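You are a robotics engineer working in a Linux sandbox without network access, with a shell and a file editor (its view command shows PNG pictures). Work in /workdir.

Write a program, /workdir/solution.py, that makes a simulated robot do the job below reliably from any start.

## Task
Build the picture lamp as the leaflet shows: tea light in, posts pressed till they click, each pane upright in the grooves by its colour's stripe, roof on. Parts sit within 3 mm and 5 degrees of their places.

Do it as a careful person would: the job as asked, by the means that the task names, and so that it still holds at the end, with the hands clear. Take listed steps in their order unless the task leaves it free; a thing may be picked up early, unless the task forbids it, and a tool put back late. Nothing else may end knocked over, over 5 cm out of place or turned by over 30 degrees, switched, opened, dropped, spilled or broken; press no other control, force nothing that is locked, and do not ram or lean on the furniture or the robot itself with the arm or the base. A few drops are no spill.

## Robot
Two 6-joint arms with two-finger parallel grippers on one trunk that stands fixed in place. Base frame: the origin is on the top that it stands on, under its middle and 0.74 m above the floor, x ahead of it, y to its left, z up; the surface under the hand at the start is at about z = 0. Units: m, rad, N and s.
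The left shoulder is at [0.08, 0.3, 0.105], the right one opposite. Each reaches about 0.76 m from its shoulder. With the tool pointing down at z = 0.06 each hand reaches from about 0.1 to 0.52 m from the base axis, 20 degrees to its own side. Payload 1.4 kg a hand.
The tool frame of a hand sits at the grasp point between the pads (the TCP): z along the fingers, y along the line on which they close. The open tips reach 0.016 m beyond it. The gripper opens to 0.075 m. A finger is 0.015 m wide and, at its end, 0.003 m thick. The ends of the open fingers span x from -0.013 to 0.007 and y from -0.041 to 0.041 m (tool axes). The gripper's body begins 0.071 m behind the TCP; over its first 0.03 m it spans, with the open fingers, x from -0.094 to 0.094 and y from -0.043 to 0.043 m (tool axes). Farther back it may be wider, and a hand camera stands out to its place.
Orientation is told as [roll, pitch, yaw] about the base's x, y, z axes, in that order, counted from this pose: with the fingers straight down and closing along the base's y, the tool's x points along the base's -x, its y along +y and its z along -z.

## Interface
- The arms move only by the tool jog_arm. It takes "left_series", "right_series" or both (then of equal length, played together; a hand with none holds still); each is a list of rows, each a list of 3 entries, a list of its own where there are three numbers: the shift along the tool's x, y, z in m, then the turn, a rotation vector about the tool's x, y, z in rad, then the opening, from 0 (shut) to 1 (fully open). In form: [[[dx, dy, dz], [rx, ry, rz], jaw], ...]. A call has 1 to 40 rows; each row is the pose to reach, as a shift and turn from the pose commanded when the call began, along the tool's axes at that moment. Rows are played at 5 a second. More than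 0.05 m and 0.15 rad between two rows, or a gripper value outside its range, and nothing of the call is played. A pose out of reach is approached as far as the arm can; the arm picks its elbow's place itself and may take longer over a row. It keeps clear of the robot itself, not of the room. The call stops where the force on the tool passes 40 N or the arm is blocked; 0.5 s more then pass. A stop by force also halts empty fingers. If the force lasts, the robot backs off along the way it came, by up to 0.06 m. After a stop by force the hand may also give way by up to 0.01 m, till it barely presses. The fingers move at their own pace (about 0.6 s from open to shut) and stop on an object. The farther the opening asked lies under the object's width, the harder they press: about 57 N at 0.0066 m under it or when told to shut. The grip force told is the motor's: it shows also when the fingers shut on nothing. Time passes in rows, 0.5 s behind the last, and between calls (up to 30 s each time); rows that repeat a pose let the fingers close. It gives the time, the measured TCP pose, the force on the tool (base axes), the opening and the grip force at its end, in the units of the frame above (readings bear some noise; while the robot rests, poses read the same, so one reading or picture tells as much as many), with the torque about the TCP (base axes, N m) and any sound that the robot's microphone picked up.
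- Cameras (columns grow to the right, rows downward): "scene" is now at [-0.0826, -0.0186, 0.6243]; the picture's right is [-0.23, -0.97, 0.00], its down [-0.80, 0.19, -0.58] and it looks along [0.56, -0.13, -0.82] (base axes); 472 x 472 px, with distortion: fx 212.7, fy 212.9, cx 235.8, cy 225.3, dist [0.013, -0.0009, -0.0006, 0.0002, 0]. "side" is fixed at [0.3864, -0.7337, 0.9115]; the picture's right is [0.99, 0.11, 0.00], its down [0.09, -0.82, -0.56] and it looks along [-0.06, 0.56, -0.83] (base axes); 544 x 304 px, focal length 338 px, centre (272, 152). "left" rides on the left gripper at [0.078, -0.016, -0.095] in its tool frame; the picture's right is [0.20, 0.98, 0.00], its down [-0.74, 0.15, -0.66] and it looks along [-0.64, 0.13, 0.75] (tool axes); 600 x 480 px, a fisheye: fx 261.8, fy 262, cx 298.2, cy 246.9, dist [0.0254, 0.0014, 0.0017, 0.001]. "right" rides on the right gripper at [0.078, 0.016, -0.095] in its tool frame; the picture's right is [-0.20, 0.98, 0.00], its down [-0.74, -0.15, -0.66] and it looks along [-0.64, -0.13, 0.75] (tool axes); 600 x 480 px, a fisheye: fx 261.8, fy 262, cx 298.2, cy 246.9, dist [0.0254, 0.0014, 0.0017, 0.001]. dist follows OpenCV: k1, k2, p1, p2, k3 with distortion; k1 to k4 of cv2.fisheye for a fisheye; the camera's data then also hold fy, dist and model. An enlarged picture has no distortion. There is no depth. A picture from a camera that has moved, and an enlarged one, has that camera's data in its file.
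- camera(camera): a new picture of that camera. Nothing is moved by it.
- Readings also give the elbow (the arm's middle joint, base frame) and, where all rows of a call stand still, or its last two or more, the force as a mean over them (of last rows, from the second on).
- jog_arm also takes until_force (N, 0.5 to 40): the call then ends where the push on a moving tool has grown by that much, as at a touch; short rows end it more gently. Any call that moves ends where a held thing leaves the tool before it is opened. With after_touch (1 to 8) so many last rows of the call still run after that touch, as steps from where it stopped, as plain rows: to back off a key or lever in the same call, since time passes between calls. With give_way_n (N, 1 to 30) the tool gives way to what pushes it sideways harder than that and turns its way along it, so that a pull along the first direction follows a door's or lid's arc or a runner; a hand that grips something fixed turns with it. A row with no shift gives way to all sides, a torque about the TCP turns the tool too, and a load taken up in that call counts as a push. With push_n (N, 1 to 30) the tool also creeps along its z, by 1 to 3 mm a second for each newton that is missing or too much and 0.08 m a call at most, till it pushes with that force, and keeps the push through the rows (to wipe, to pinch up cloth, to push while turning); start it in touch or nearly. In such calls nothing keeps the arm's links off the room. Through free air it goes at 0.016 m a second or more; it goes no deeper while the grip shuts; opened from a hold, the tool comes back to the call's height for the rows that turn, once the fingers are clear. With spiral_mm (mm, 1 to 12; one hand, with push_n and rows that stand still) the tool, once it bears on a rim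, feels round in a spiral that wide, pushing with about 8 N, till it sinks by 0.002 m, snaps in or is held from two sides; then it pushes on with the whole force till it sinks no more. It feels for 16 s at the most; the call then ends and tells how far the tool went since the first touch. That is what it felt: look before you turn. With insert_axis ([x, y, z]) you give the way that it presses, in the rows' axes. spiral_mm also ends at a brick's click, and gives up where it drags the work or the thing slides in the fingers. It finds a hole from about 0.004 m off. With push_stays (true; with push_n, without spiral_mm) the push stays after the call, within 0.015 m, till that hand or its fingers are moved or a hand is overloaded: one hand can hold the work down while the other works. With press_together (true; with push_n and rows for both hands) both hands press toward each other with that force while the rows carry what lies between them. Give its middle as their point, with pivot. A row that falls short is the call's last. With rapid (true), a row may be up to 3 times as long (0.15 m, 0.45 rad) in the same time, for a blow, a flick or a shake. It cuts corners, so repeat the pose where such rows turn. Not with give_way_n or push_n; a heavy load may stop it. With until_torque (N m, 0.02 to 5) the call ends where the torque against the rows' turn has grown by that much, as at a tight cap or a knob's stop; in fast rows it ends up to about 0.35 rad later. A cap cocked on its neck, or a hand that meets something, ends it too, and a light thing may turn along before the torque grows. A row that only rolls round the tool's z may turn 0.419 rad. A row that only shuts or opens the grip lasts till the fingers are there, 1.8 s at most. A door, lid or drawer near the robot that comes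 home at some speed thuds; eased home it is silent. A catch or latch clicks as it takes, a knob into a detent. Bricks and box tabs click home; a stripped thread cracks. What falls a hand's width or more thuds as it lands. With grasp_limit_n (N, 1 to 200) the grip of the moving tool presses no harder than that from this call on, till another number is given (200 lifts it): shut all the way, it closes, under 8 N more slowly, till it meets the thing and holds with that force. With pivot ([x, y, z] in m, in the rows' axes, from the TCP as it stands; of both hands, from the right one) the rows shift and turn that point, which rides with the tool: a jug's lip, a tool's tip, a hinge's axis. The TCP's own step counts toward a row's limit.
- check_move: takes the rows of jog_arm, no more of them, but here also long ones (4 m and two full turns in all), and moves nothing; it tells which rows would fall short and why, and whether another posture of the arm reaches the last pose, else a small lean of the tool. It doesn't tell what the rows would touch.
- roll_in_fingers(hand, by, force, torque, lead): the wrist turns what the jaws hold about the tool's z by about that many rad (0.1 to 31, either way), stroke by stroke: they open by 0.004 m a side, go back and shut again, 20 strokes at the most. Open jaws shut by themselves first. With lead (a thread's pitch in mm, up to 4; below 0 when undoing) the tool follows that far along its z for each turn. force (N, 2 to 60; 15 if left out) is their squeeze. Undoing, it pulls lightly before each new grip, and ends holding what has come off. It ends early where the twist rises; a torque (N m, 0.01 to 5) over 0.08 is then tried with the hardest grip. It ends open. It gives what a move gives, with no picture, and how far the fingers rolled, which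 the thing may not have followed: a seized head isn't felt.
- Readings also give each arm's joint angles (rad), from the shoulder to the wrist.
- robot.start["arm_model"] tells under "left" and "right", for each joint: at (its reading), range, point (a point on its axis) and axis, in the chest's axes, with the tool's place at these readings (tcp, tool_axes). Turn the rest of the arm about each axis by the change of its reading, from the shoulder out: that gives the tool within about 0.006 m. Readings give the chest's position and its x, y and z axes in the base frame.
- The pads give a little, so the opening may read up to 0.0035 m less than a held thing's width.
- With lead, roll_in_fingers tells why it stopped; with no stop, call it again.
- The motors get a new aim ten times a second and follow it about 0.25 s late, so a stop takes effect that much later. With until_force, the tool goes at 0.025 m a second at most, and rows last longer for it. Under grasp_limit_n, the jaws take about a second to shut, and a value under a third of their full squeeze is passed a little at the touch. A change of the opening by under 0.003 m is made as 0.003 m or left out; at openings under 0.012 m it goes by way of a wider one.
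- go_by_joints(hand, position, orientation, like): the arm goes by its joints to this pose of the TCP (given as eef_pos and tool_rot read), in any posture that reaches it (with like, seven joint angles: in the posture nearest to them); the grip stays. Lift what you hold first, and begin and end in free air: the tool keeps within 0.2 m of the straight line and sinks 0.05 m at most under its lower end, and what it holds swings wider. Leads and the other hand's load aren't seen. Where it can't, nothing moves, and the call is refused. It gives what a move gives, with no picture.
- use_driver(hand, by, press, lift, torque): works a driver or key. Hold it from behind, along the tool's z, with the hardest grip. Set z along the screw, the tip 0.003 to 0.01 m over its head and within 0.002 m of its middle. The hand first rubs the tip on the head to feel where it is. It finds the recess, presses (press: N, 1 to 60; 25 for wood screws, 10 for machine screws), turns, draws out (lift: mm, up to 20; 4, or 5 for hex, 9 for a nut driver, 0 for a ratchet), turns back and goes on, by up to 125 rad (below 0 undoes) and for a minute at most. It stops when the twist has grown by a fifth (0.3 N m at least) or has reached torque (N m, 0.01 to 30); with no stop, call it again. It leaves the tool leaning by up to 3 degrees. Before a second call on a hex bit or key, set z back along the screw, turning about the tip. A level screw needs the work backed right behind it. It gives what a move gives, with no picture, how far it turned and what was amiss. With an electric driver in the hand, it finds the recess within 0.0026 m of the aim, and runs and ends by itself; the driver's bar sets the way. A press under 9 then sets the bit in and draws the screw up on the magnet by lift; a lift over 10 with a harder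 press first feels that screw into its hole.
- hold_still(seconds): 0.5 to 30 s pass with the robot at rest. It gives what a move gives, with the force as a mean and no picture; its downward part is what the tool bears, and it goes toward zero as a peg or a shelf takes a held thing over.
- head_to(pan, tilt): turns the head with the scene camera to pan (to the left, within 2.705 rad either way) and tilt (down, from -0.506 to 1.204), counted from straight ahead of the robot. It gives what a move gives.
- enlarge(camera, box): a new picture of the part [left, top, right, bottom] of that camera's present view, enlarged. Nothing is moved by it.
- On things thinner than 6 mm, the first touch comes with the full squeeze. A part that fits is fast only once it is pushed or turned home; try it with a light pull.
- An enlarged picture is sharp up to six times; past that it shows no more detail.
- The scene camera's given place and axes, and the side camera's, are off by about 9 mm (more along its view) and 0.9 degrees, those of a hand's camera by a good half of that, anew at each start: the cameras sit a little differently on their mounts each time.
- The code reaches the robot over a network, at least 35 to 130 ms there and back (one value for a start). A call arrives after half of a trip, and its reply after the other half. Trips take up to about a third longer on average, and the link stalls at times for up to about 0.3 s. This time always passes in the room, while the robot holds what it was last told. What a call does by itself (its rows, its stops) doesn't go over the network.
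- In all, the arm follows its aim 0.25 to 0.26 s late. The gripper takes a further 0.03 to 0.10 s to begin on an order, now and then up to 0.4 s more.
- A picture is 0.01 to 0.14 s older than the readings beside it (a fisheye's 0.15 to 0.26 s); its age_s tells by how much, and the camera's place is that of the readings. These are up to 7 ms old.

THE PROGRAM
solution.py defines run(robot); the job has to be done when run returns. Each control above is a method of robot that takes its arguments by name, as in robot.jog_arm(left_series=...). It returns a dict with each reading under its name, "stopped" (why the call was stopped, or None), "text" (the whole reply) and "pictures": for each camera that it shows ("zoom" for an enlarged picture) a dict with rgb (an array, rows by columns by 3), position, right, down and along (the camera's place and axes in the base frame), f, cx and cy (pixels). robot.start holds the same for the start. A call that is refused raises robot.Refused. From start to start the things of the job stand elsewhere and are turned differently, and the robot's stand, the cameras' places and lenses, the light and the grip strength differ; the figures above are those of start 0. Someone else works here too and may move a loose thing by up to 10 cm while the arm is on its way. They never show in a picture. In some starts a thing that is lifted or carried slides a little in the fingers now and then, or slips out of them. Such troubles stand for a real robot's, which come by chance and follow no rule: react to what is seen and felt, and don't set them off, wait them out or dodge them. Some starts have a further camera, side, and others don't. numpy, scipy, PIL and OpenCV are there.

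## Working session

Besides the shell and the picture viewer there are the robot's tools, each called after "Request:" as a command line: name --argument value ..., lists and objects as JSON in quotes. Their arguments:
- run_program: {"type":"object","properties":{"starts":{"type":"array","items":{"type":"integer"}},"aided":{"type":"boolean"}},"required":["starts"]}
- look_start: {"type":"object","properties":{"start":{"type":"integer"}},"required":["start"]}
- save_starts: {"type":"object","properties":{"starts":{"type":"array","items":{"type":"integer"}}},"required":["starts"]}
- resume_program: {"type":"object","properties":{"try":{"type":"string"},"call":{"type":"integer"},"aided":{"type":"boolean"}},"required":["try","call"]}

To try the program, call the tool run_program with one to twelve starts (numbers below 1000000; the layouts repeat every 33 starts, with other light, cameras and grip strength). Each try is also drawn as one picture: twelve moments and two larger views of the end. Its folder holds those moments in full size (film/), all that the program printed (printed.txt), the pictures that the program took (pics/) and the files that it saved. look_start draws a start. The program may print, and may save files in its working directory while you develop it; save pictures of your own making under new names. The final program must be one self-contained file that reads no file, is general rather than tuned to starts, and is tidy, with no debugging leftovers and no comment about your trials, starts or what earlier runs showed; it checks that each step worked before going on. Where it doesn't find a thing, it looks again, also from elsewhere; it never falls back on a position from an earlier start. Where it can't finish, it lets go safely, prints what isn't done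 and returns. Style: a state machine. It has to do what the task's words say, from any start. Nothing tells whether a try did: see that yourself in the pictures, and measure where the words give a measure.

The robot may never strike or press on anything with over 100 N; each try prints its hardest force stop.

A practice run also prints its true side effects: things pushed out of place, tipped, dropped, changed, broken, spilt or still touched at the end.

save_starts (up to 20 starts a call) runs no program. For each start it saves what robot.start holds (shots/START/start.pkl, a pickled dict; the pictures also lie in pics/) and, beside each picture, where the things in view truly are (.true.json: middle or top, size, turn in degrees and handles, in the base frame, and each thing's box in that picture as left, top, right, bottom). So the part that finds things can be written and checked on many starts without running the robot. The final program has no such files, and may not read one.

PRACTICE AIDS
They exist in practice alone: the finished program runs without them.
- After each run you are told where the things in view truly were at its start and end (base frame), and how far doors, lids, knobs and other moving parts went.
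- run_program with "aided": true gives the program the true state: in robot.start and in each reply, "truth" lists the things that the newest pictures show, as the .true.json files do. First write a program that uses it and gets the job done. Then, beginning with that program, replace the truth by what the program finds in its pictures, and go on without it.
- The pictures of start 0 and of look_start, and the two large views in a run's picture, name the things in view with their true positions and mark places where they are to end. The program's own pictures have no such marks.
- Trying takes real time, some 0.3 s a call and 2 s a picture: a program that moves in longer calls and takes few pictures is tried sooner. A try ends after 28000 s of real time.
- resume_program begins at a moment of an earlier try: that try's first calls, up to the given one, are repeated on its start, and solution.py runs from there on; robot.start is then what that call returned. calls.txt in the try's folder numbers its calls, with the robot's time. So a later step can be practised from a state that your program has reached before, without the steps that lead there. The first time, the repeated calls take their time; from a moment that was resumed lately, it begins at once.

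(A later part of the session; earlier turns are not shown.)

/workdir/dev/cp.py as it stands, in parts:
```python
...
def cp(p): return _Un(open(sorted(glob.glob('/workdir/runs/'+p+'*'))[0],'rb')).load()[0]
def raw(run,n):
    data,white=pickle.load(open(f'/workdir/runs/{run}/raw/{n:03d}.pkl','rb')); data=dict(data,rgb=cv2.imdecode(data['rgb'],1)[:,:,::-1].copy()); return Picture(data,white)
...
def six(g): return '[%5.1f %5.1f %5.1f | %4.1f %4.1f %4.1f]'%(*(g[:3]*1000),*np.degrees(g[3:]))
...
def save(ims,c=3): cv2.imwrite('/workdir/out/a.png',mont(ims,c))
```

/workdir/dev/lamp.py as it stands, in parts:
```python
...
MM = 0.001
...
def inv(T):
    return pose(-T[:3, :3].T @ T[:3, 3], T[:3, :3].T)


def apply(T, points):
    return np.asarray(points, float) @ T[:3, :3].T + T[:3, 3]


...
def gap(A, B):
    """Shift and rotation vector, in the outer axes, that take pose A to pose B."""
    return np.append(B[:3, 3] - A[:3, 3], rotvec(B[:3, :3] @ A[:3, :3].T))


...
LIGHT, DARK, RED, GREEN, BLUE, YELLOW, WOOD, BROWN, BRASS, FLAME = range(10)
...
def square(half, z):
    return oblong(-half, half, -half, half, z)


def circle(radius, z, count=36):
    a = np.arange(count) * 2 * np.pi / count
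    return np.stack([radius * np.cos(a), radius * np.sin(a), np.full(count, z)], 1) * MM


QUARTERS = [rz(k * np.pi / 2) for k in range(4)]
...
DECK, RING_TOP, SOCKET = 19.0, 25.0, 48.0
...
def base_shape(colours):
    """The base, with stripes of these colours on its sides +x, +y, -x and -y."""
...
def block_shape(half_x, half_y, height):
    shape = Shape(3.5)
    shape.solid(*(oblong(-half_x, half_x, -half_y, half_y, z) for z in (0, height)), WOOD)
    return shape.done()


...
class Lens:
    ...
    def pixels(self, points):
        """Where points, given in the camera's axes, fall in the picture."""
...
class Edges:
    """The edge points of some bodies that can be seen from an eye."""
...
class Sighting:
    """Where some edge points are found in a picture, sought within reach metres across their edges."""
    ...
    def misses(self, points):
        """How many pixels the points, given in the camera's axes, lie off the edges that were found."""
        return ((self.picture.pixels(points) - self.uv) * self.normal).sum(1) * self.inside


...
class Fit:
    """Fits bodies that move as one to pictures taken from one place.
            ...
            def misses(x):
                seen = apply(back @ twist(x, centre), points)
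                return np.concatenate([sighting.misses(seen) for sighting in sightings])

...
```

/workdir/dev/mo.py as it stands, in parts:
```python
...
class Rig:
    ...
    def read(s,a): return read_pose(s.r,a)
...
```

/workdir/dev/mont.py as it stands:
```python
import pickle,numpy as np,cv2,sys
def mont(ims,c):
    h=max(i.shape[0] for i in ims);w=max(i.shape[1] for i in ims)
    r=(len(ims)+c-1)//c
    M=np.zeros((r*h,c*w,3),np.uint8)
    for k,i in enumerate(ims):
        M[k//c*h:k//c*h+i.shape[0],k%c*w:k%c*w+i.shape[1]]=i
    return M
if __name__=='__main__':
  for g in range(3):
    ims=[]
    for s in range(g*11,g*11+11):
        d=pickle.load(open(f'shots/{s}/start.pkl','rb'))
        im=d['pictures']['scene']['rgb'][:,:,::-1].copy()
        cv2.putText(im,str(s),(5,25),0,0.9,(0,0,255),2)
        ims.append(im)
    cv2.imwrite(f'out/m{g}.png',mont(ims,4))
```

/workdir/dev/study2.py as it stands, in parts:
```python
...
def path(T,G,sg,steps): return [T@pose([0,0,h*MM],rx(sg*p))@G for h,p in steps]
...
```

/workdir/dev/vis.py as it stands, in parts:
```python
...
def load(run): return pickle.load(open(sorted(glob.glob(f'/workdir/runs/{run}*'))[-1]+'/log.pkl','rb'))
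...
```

View /workdir/out/a.png

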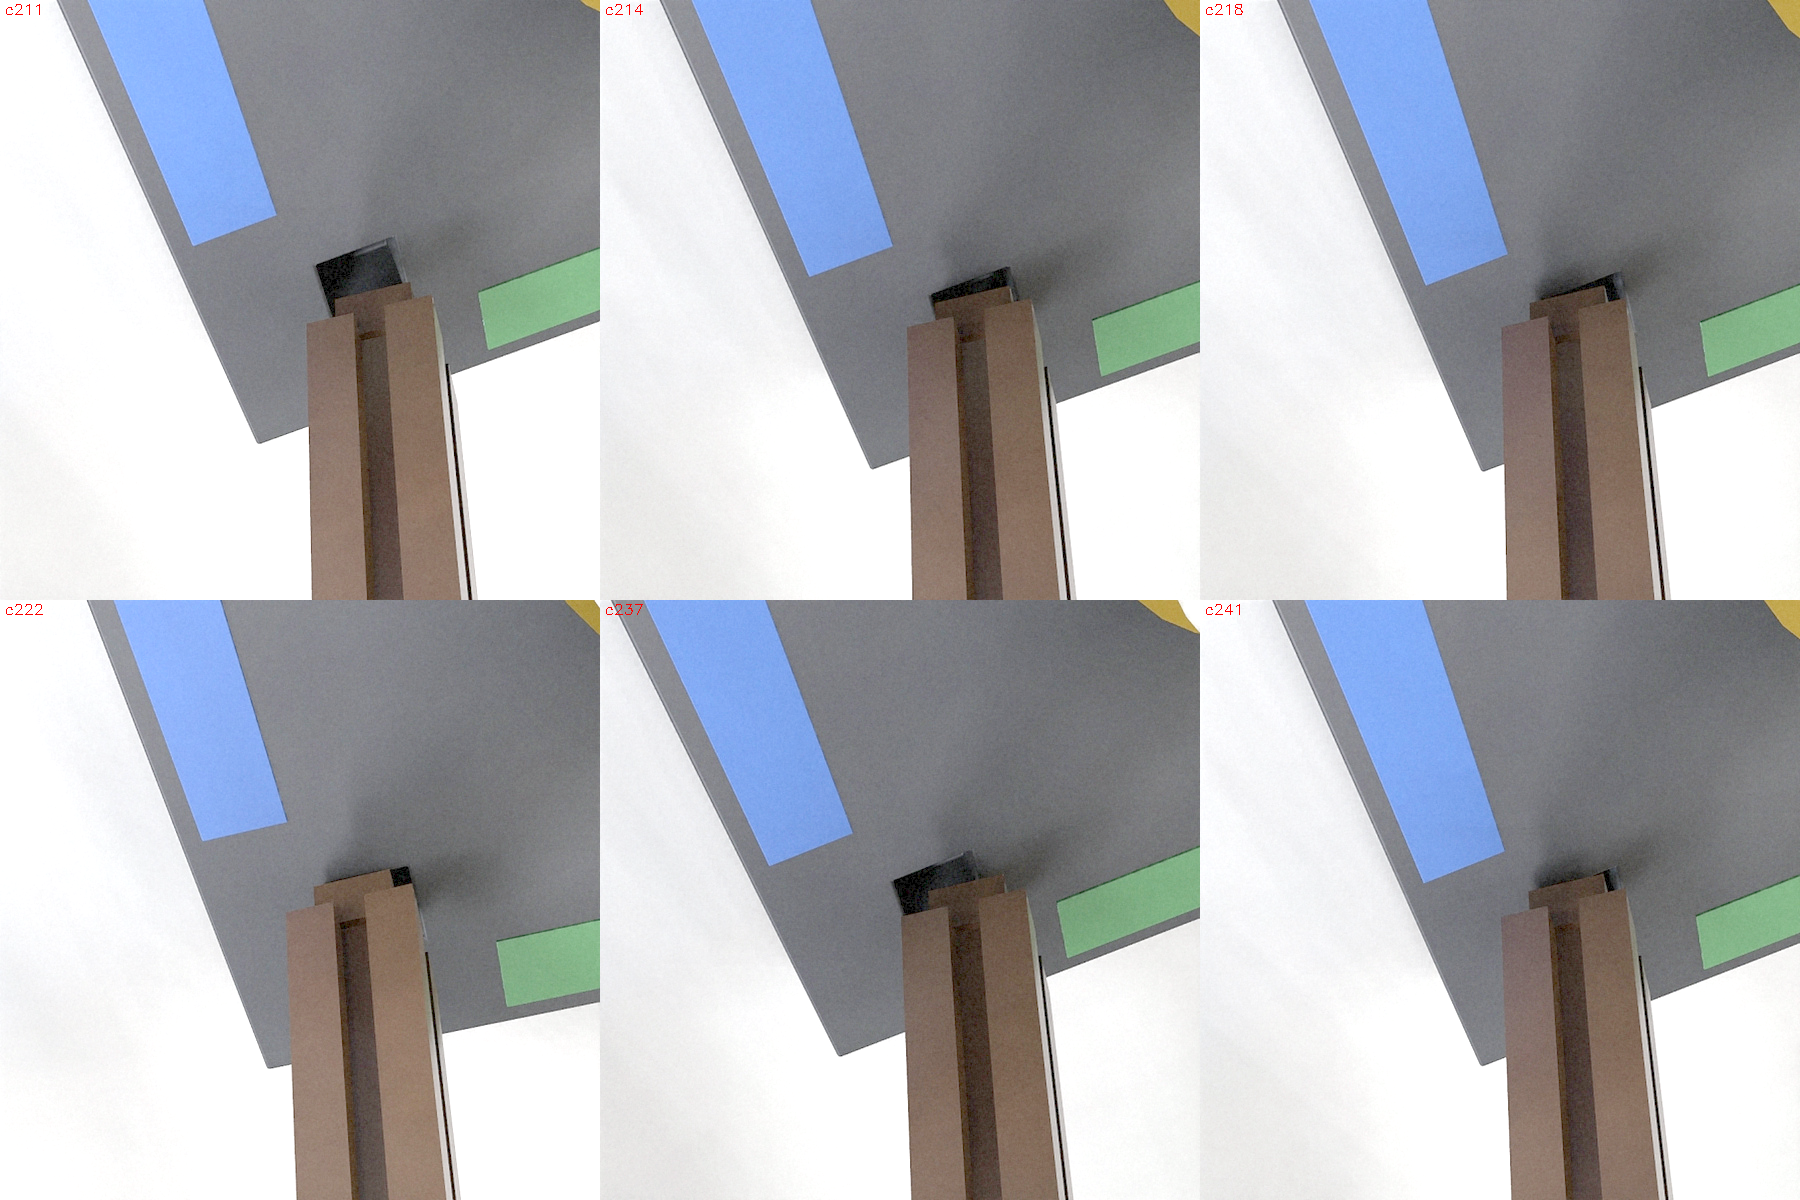

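```bash
cd /workdir && for r in runs/02[345]_*; do echo "$r"; grep -v "  fit\|  kf\|jog" $r/trace.txt | awk '/== reach/{nm=$5" "$6" "$7" "$8" "$9} /watch/{last=$0} /== press_home|== set_down/{print "   ",nm, substr(last,12,175)}' ; done | cut -c1-200
```

```text
runs/023_start16
runs/023_start2
    tea light left tilt 20 watch [ 1.6 -0.4 -1.1] rot [-0.2 -0.4  0. ] F [-0.1  0.2  0.5] lag [-1.   0.5  1. ] inhand [ -2.6   0.4   0.8 |  0.2 -0.4  0.2] open 37.1
runs/023_start26
    tea light right tilt 10 watch [1.5 0.5 0.5] rot [-0.1  0.1 -0. ] F [-2.2 -1.4  0.6] lag [-1.4 -0.5 -0.5] inhand [ -0.8  -0.4   0.5 | -0.0  0.5 -0.2] open 37.1
    post 4 right tilt 37 watch [ 0.1 -0.3  2.1] rot [-0.2  0.3  0.1] F [0.2 0.2 1.6] lag [-0.4 -0.1 -1.8] inhand [ -0.2  -0.1  -1.1 | -0.0  0.2 -0.3] open 15.0
    post 1 right tilt 44 watch [ 0.4 -0.5  1.8] rot [-0.4  0.1 -0.2] F [ 1.9 -0.4  6.2] lag [-0.5 -0.6 -1.8] inhand [  0.1  -0.2  -2.1 |  0.4  0.1  0.0] open 15.0
    post 3 left tilt 20 watch [0.1 0.2 1.7] rot [-0.1 -0.  -0.1] F [ 2.6 -0.1  3.6] lag [ 0.2 -0.6 -1.6] inhand [ -1.5  -0.1   0.1 |  0.2 -0.3  0.1] open 15.2
    post 2 left tilt 20 watch [0.1 0.2 0.9] rot [ 0.3 -0.   0.4] F [2.6 0.6 5.6] lag [-0.1  0.8 -0.9] inhand [ -1.4  -0.1  -0.3 |  0.1 -0.1  0.0] open 15.2
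    yellow pane right tilt 30 watch [-0.  -0.2  2.2] rot [0.2 0.4 0. ] F [-0.6 -0.4  1.8] lag [ 0.3 -0.3 -1.8] inhand [ -0.1   0.2  -0.4 | -0.3  0.1  0.1] open 1.9
runs/024_start16
    tea light right tilt 10 watch [ 1.3 -0.7 -1.1] rot [ 0.2 -0.2 -0.4] F [-3.5 -0.8 -1.5] lag [-1.3  1.3  0.8] inhand [  0.0  -0.6   1.8 |  0.1  0.5 -0.2] open 37.2
    post 3 right tilt 20 watch [ 1.8 -0.2  0.3] rot [ 0.  -0.3  0.5] F [ 1.7 -0.8  1.9] lag [-1.3  0.3 -0.4] inhand [ -0.7  -0.5  -0.5 | -0.3 -0.3  0.1] open 14.9
    post 2 right tilt 20 watch [ 1.7 -0.8  0.9] rot [ 0.  -0.8 -0.1] F [-0.7  0.2  1.5] lag [-0.3  0.4 -1.2] inhand [  0.5  -1.3   1.1 |  0.4 -0.1  0.4] open 15.2
    post 1 right tilt 20 watch [0.4 0.4 0.5] rot [ 0.3  0.2 -0.5] F [-0.7  1.9  4.8] lag [-0.9  0.4 -0.7] inhand [  1.4  -0.1   0.7 | -0.1  0.5  0.0] open 15.2
    post 4 right tilt 20 watch [0.6 0.  0.5] rot [ 0.1 -0.1  0.4] F [-0.8 -2.6  1. ] lag [-0.7  0.3 -0.4] inhand [ -0.3  -0.0   0.2 | -0.1  0.1  0.6] open 15.2
    green pane right tilt 30 watch [ 0.  -0.5  0.5] rot [-0.3  0.5  0.2] F [0.8 0.4 1.3] lag [-0.2  0.6 -0.1] inhand [  0.4  -0.1   0.6 |  0.2  0.1  0.2] open 2.2
    red pane right tilt 30 watch [-0.2 -0.4  0. ] rot [-0.2  0.2  0.5] F [ 1.1 -1.   5.2] lag [-0.  -1.5  0.2] inhand [  1.5  -0.2   0.4 |  0.3  0.5  0.0] open 2.2
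runs/024_start2
runs/024_start26
    tea light right tilt 10 watch [ 2.5  0.1 -0.9] rot [ 0.4 -0.2 -0.1] F [-2.1 -0.5 -0.5] lag [-2.4  0.1  0.5] inhand [ -2.1  -0.4   0.5 | -0.3  0.3 -0.2] open 37.1
runs/025_start16
    tea light right tilt 10 watch [-0.3 -0.3  1.1] rot [ 0.4 -0.2 -0.1] F [0.6 0.  8.1] lag [ 0.4  0.3 -1.1] inhand [  2.8  -0.2  -1.4 | -0.2 12.5 -0.1] open 37.5
    post 3 right tilt 20 watch [ 1.9 -0.1  1.9] rot [-0.  -0.8  0.1] F [-0.5 -1.5  2.2] lag [-0.3 -0.1 -2.2] inhand [  1.6  -0.7   0.3 | -0.1  0.1  0.2] open 14.9
    post 2 right tilt 20 watch [ 0.4 -0.2  1.5] rot [ 0.2 -0.2 -0.4] F [ 2.2 -0.7  5.7] lag [ 0.1 -0.3 -1.8] inhand [ 13.0   0.1  -9.2 | -0.1  8.8  0.2] open 15.2
runs/025_start26
    tea light right tilt 10 watch [ 2.  -0.8 -0.4] rot [-0.4 -0.8  0. ] F [-4.7 -0.9 -0.9] lag [-1.5  0.9  0.1] inhand [ -1.5  -0.5   1.3 |  0.1  0.4 -0.4] open 37.1
    post 4 right tilt 30 watch [ 0.4 -0.7  2.2] rot [-0.5  0.  -0.1] F [ 1.  -0.3  1.2] lag [-0.7 -0.4 -2.3] inhand [  2.2  -0.5   0.1 |  0.2  0.1 -0.3] open 15.0
    post 1 right tilt 44 watch [ 0.5 -0.6  1.4] rot [-0.3  0.1  0. ] F [1.3 0.4 2.3] lag [-0.7 -0.4 -1.6] inhand [  3.0  -0.2  -1.4 |  0.4  0.3  0.0] open 15.0
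    post 3 left tilt 20 watch [0.2 0.3 1.2] rot [-0.1 -0.1  0.2] F [2.8 1.4 6.7] lag [-0.1 -0.2 -1. ] inhand [ -0.0  -0.5   0.3 |  0.4  0.0  0.2] open 15.2
    post 2 left tilt 20 watch [0.6 0.  0.8] rot [ 0.2 -0.1  0.1] F [-1.3  0.7  5.8] lag [-0.5  0.8 -0.4] inhand [  0.3   0.2  -0.4 |  0.2  0.1  0.4] open 15.0
    yellow pane right tilt 30 watch [ 1.5 -0.   0.3] rot [ 0.2  0.2 -0.1] F [1.4 2.4 1.7] lag [ 0.5 -0.9 -0.1] inhand [ -1.3   0.2  -0.9 | -0.1 -0.2  0.1] open 1.9
    red pane right tilt 30 watch [-0.4 -0.3  1.1] rot [-0.3  0.3  0.3] F [ 1.5 -0.1  0.8] lag [ 0.5  0.7 -0.3] inhand [  2.9   0.1  -1.7 |  0.1  0.7  0.3] open 1.9
    blue pane left tilt 30 watch [-0.3 -0.2  2. ] rot [-0.3  0.6  0.3] F [-0.3  0.4  1.7] lag [ 0.2  0.1 -1.4] inhand [ -0.1   0.1  -1.9 | -0.1  0.6 -0.3] open 1.9
runs/025_start5
    tea light left tilt 10 watch [ 0.9  0.  -0.4] rot [-0.2 -0.2 -0.2] F [-0.2  1.4  0.7] lag [-0.8  0.5  0.4] inhand [  0.1   0.1   0.9 |  0.0  2.4 -0.2] open 37.1
    post 4 left tilt 20 watch [-0.5  0.3  2.1] rot [ 0.1 -0.2  0.5] F [2.2 1.4 7.3] lag [ 1.  -0.2 -1.9] inhand [  0.8   0.4  -0.9 | -0.5 -0.0 -0.3] open 15.4
    post 3 left tilt 20 watch [4.3 0.8 2.3] rot [ 0.1 -0.5  0.1] F [1.7 1.6 2.3] lag [-3.8  0.2 -2.5] inhand [  1.3  -0.0  -0.4 | -0.0  0.8  0.1] open 15.4
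    post 1 left tilt 20 watch [-0.2 -0.3  1.6] rot [0.1 0.4 0.2] F [0.1 0.3 2.7] lag [-0.5  0.3 -1.3] inhand [  0.3   0.4  -1.5 | -0.3 -0.1 -0.2] open 15.4
```

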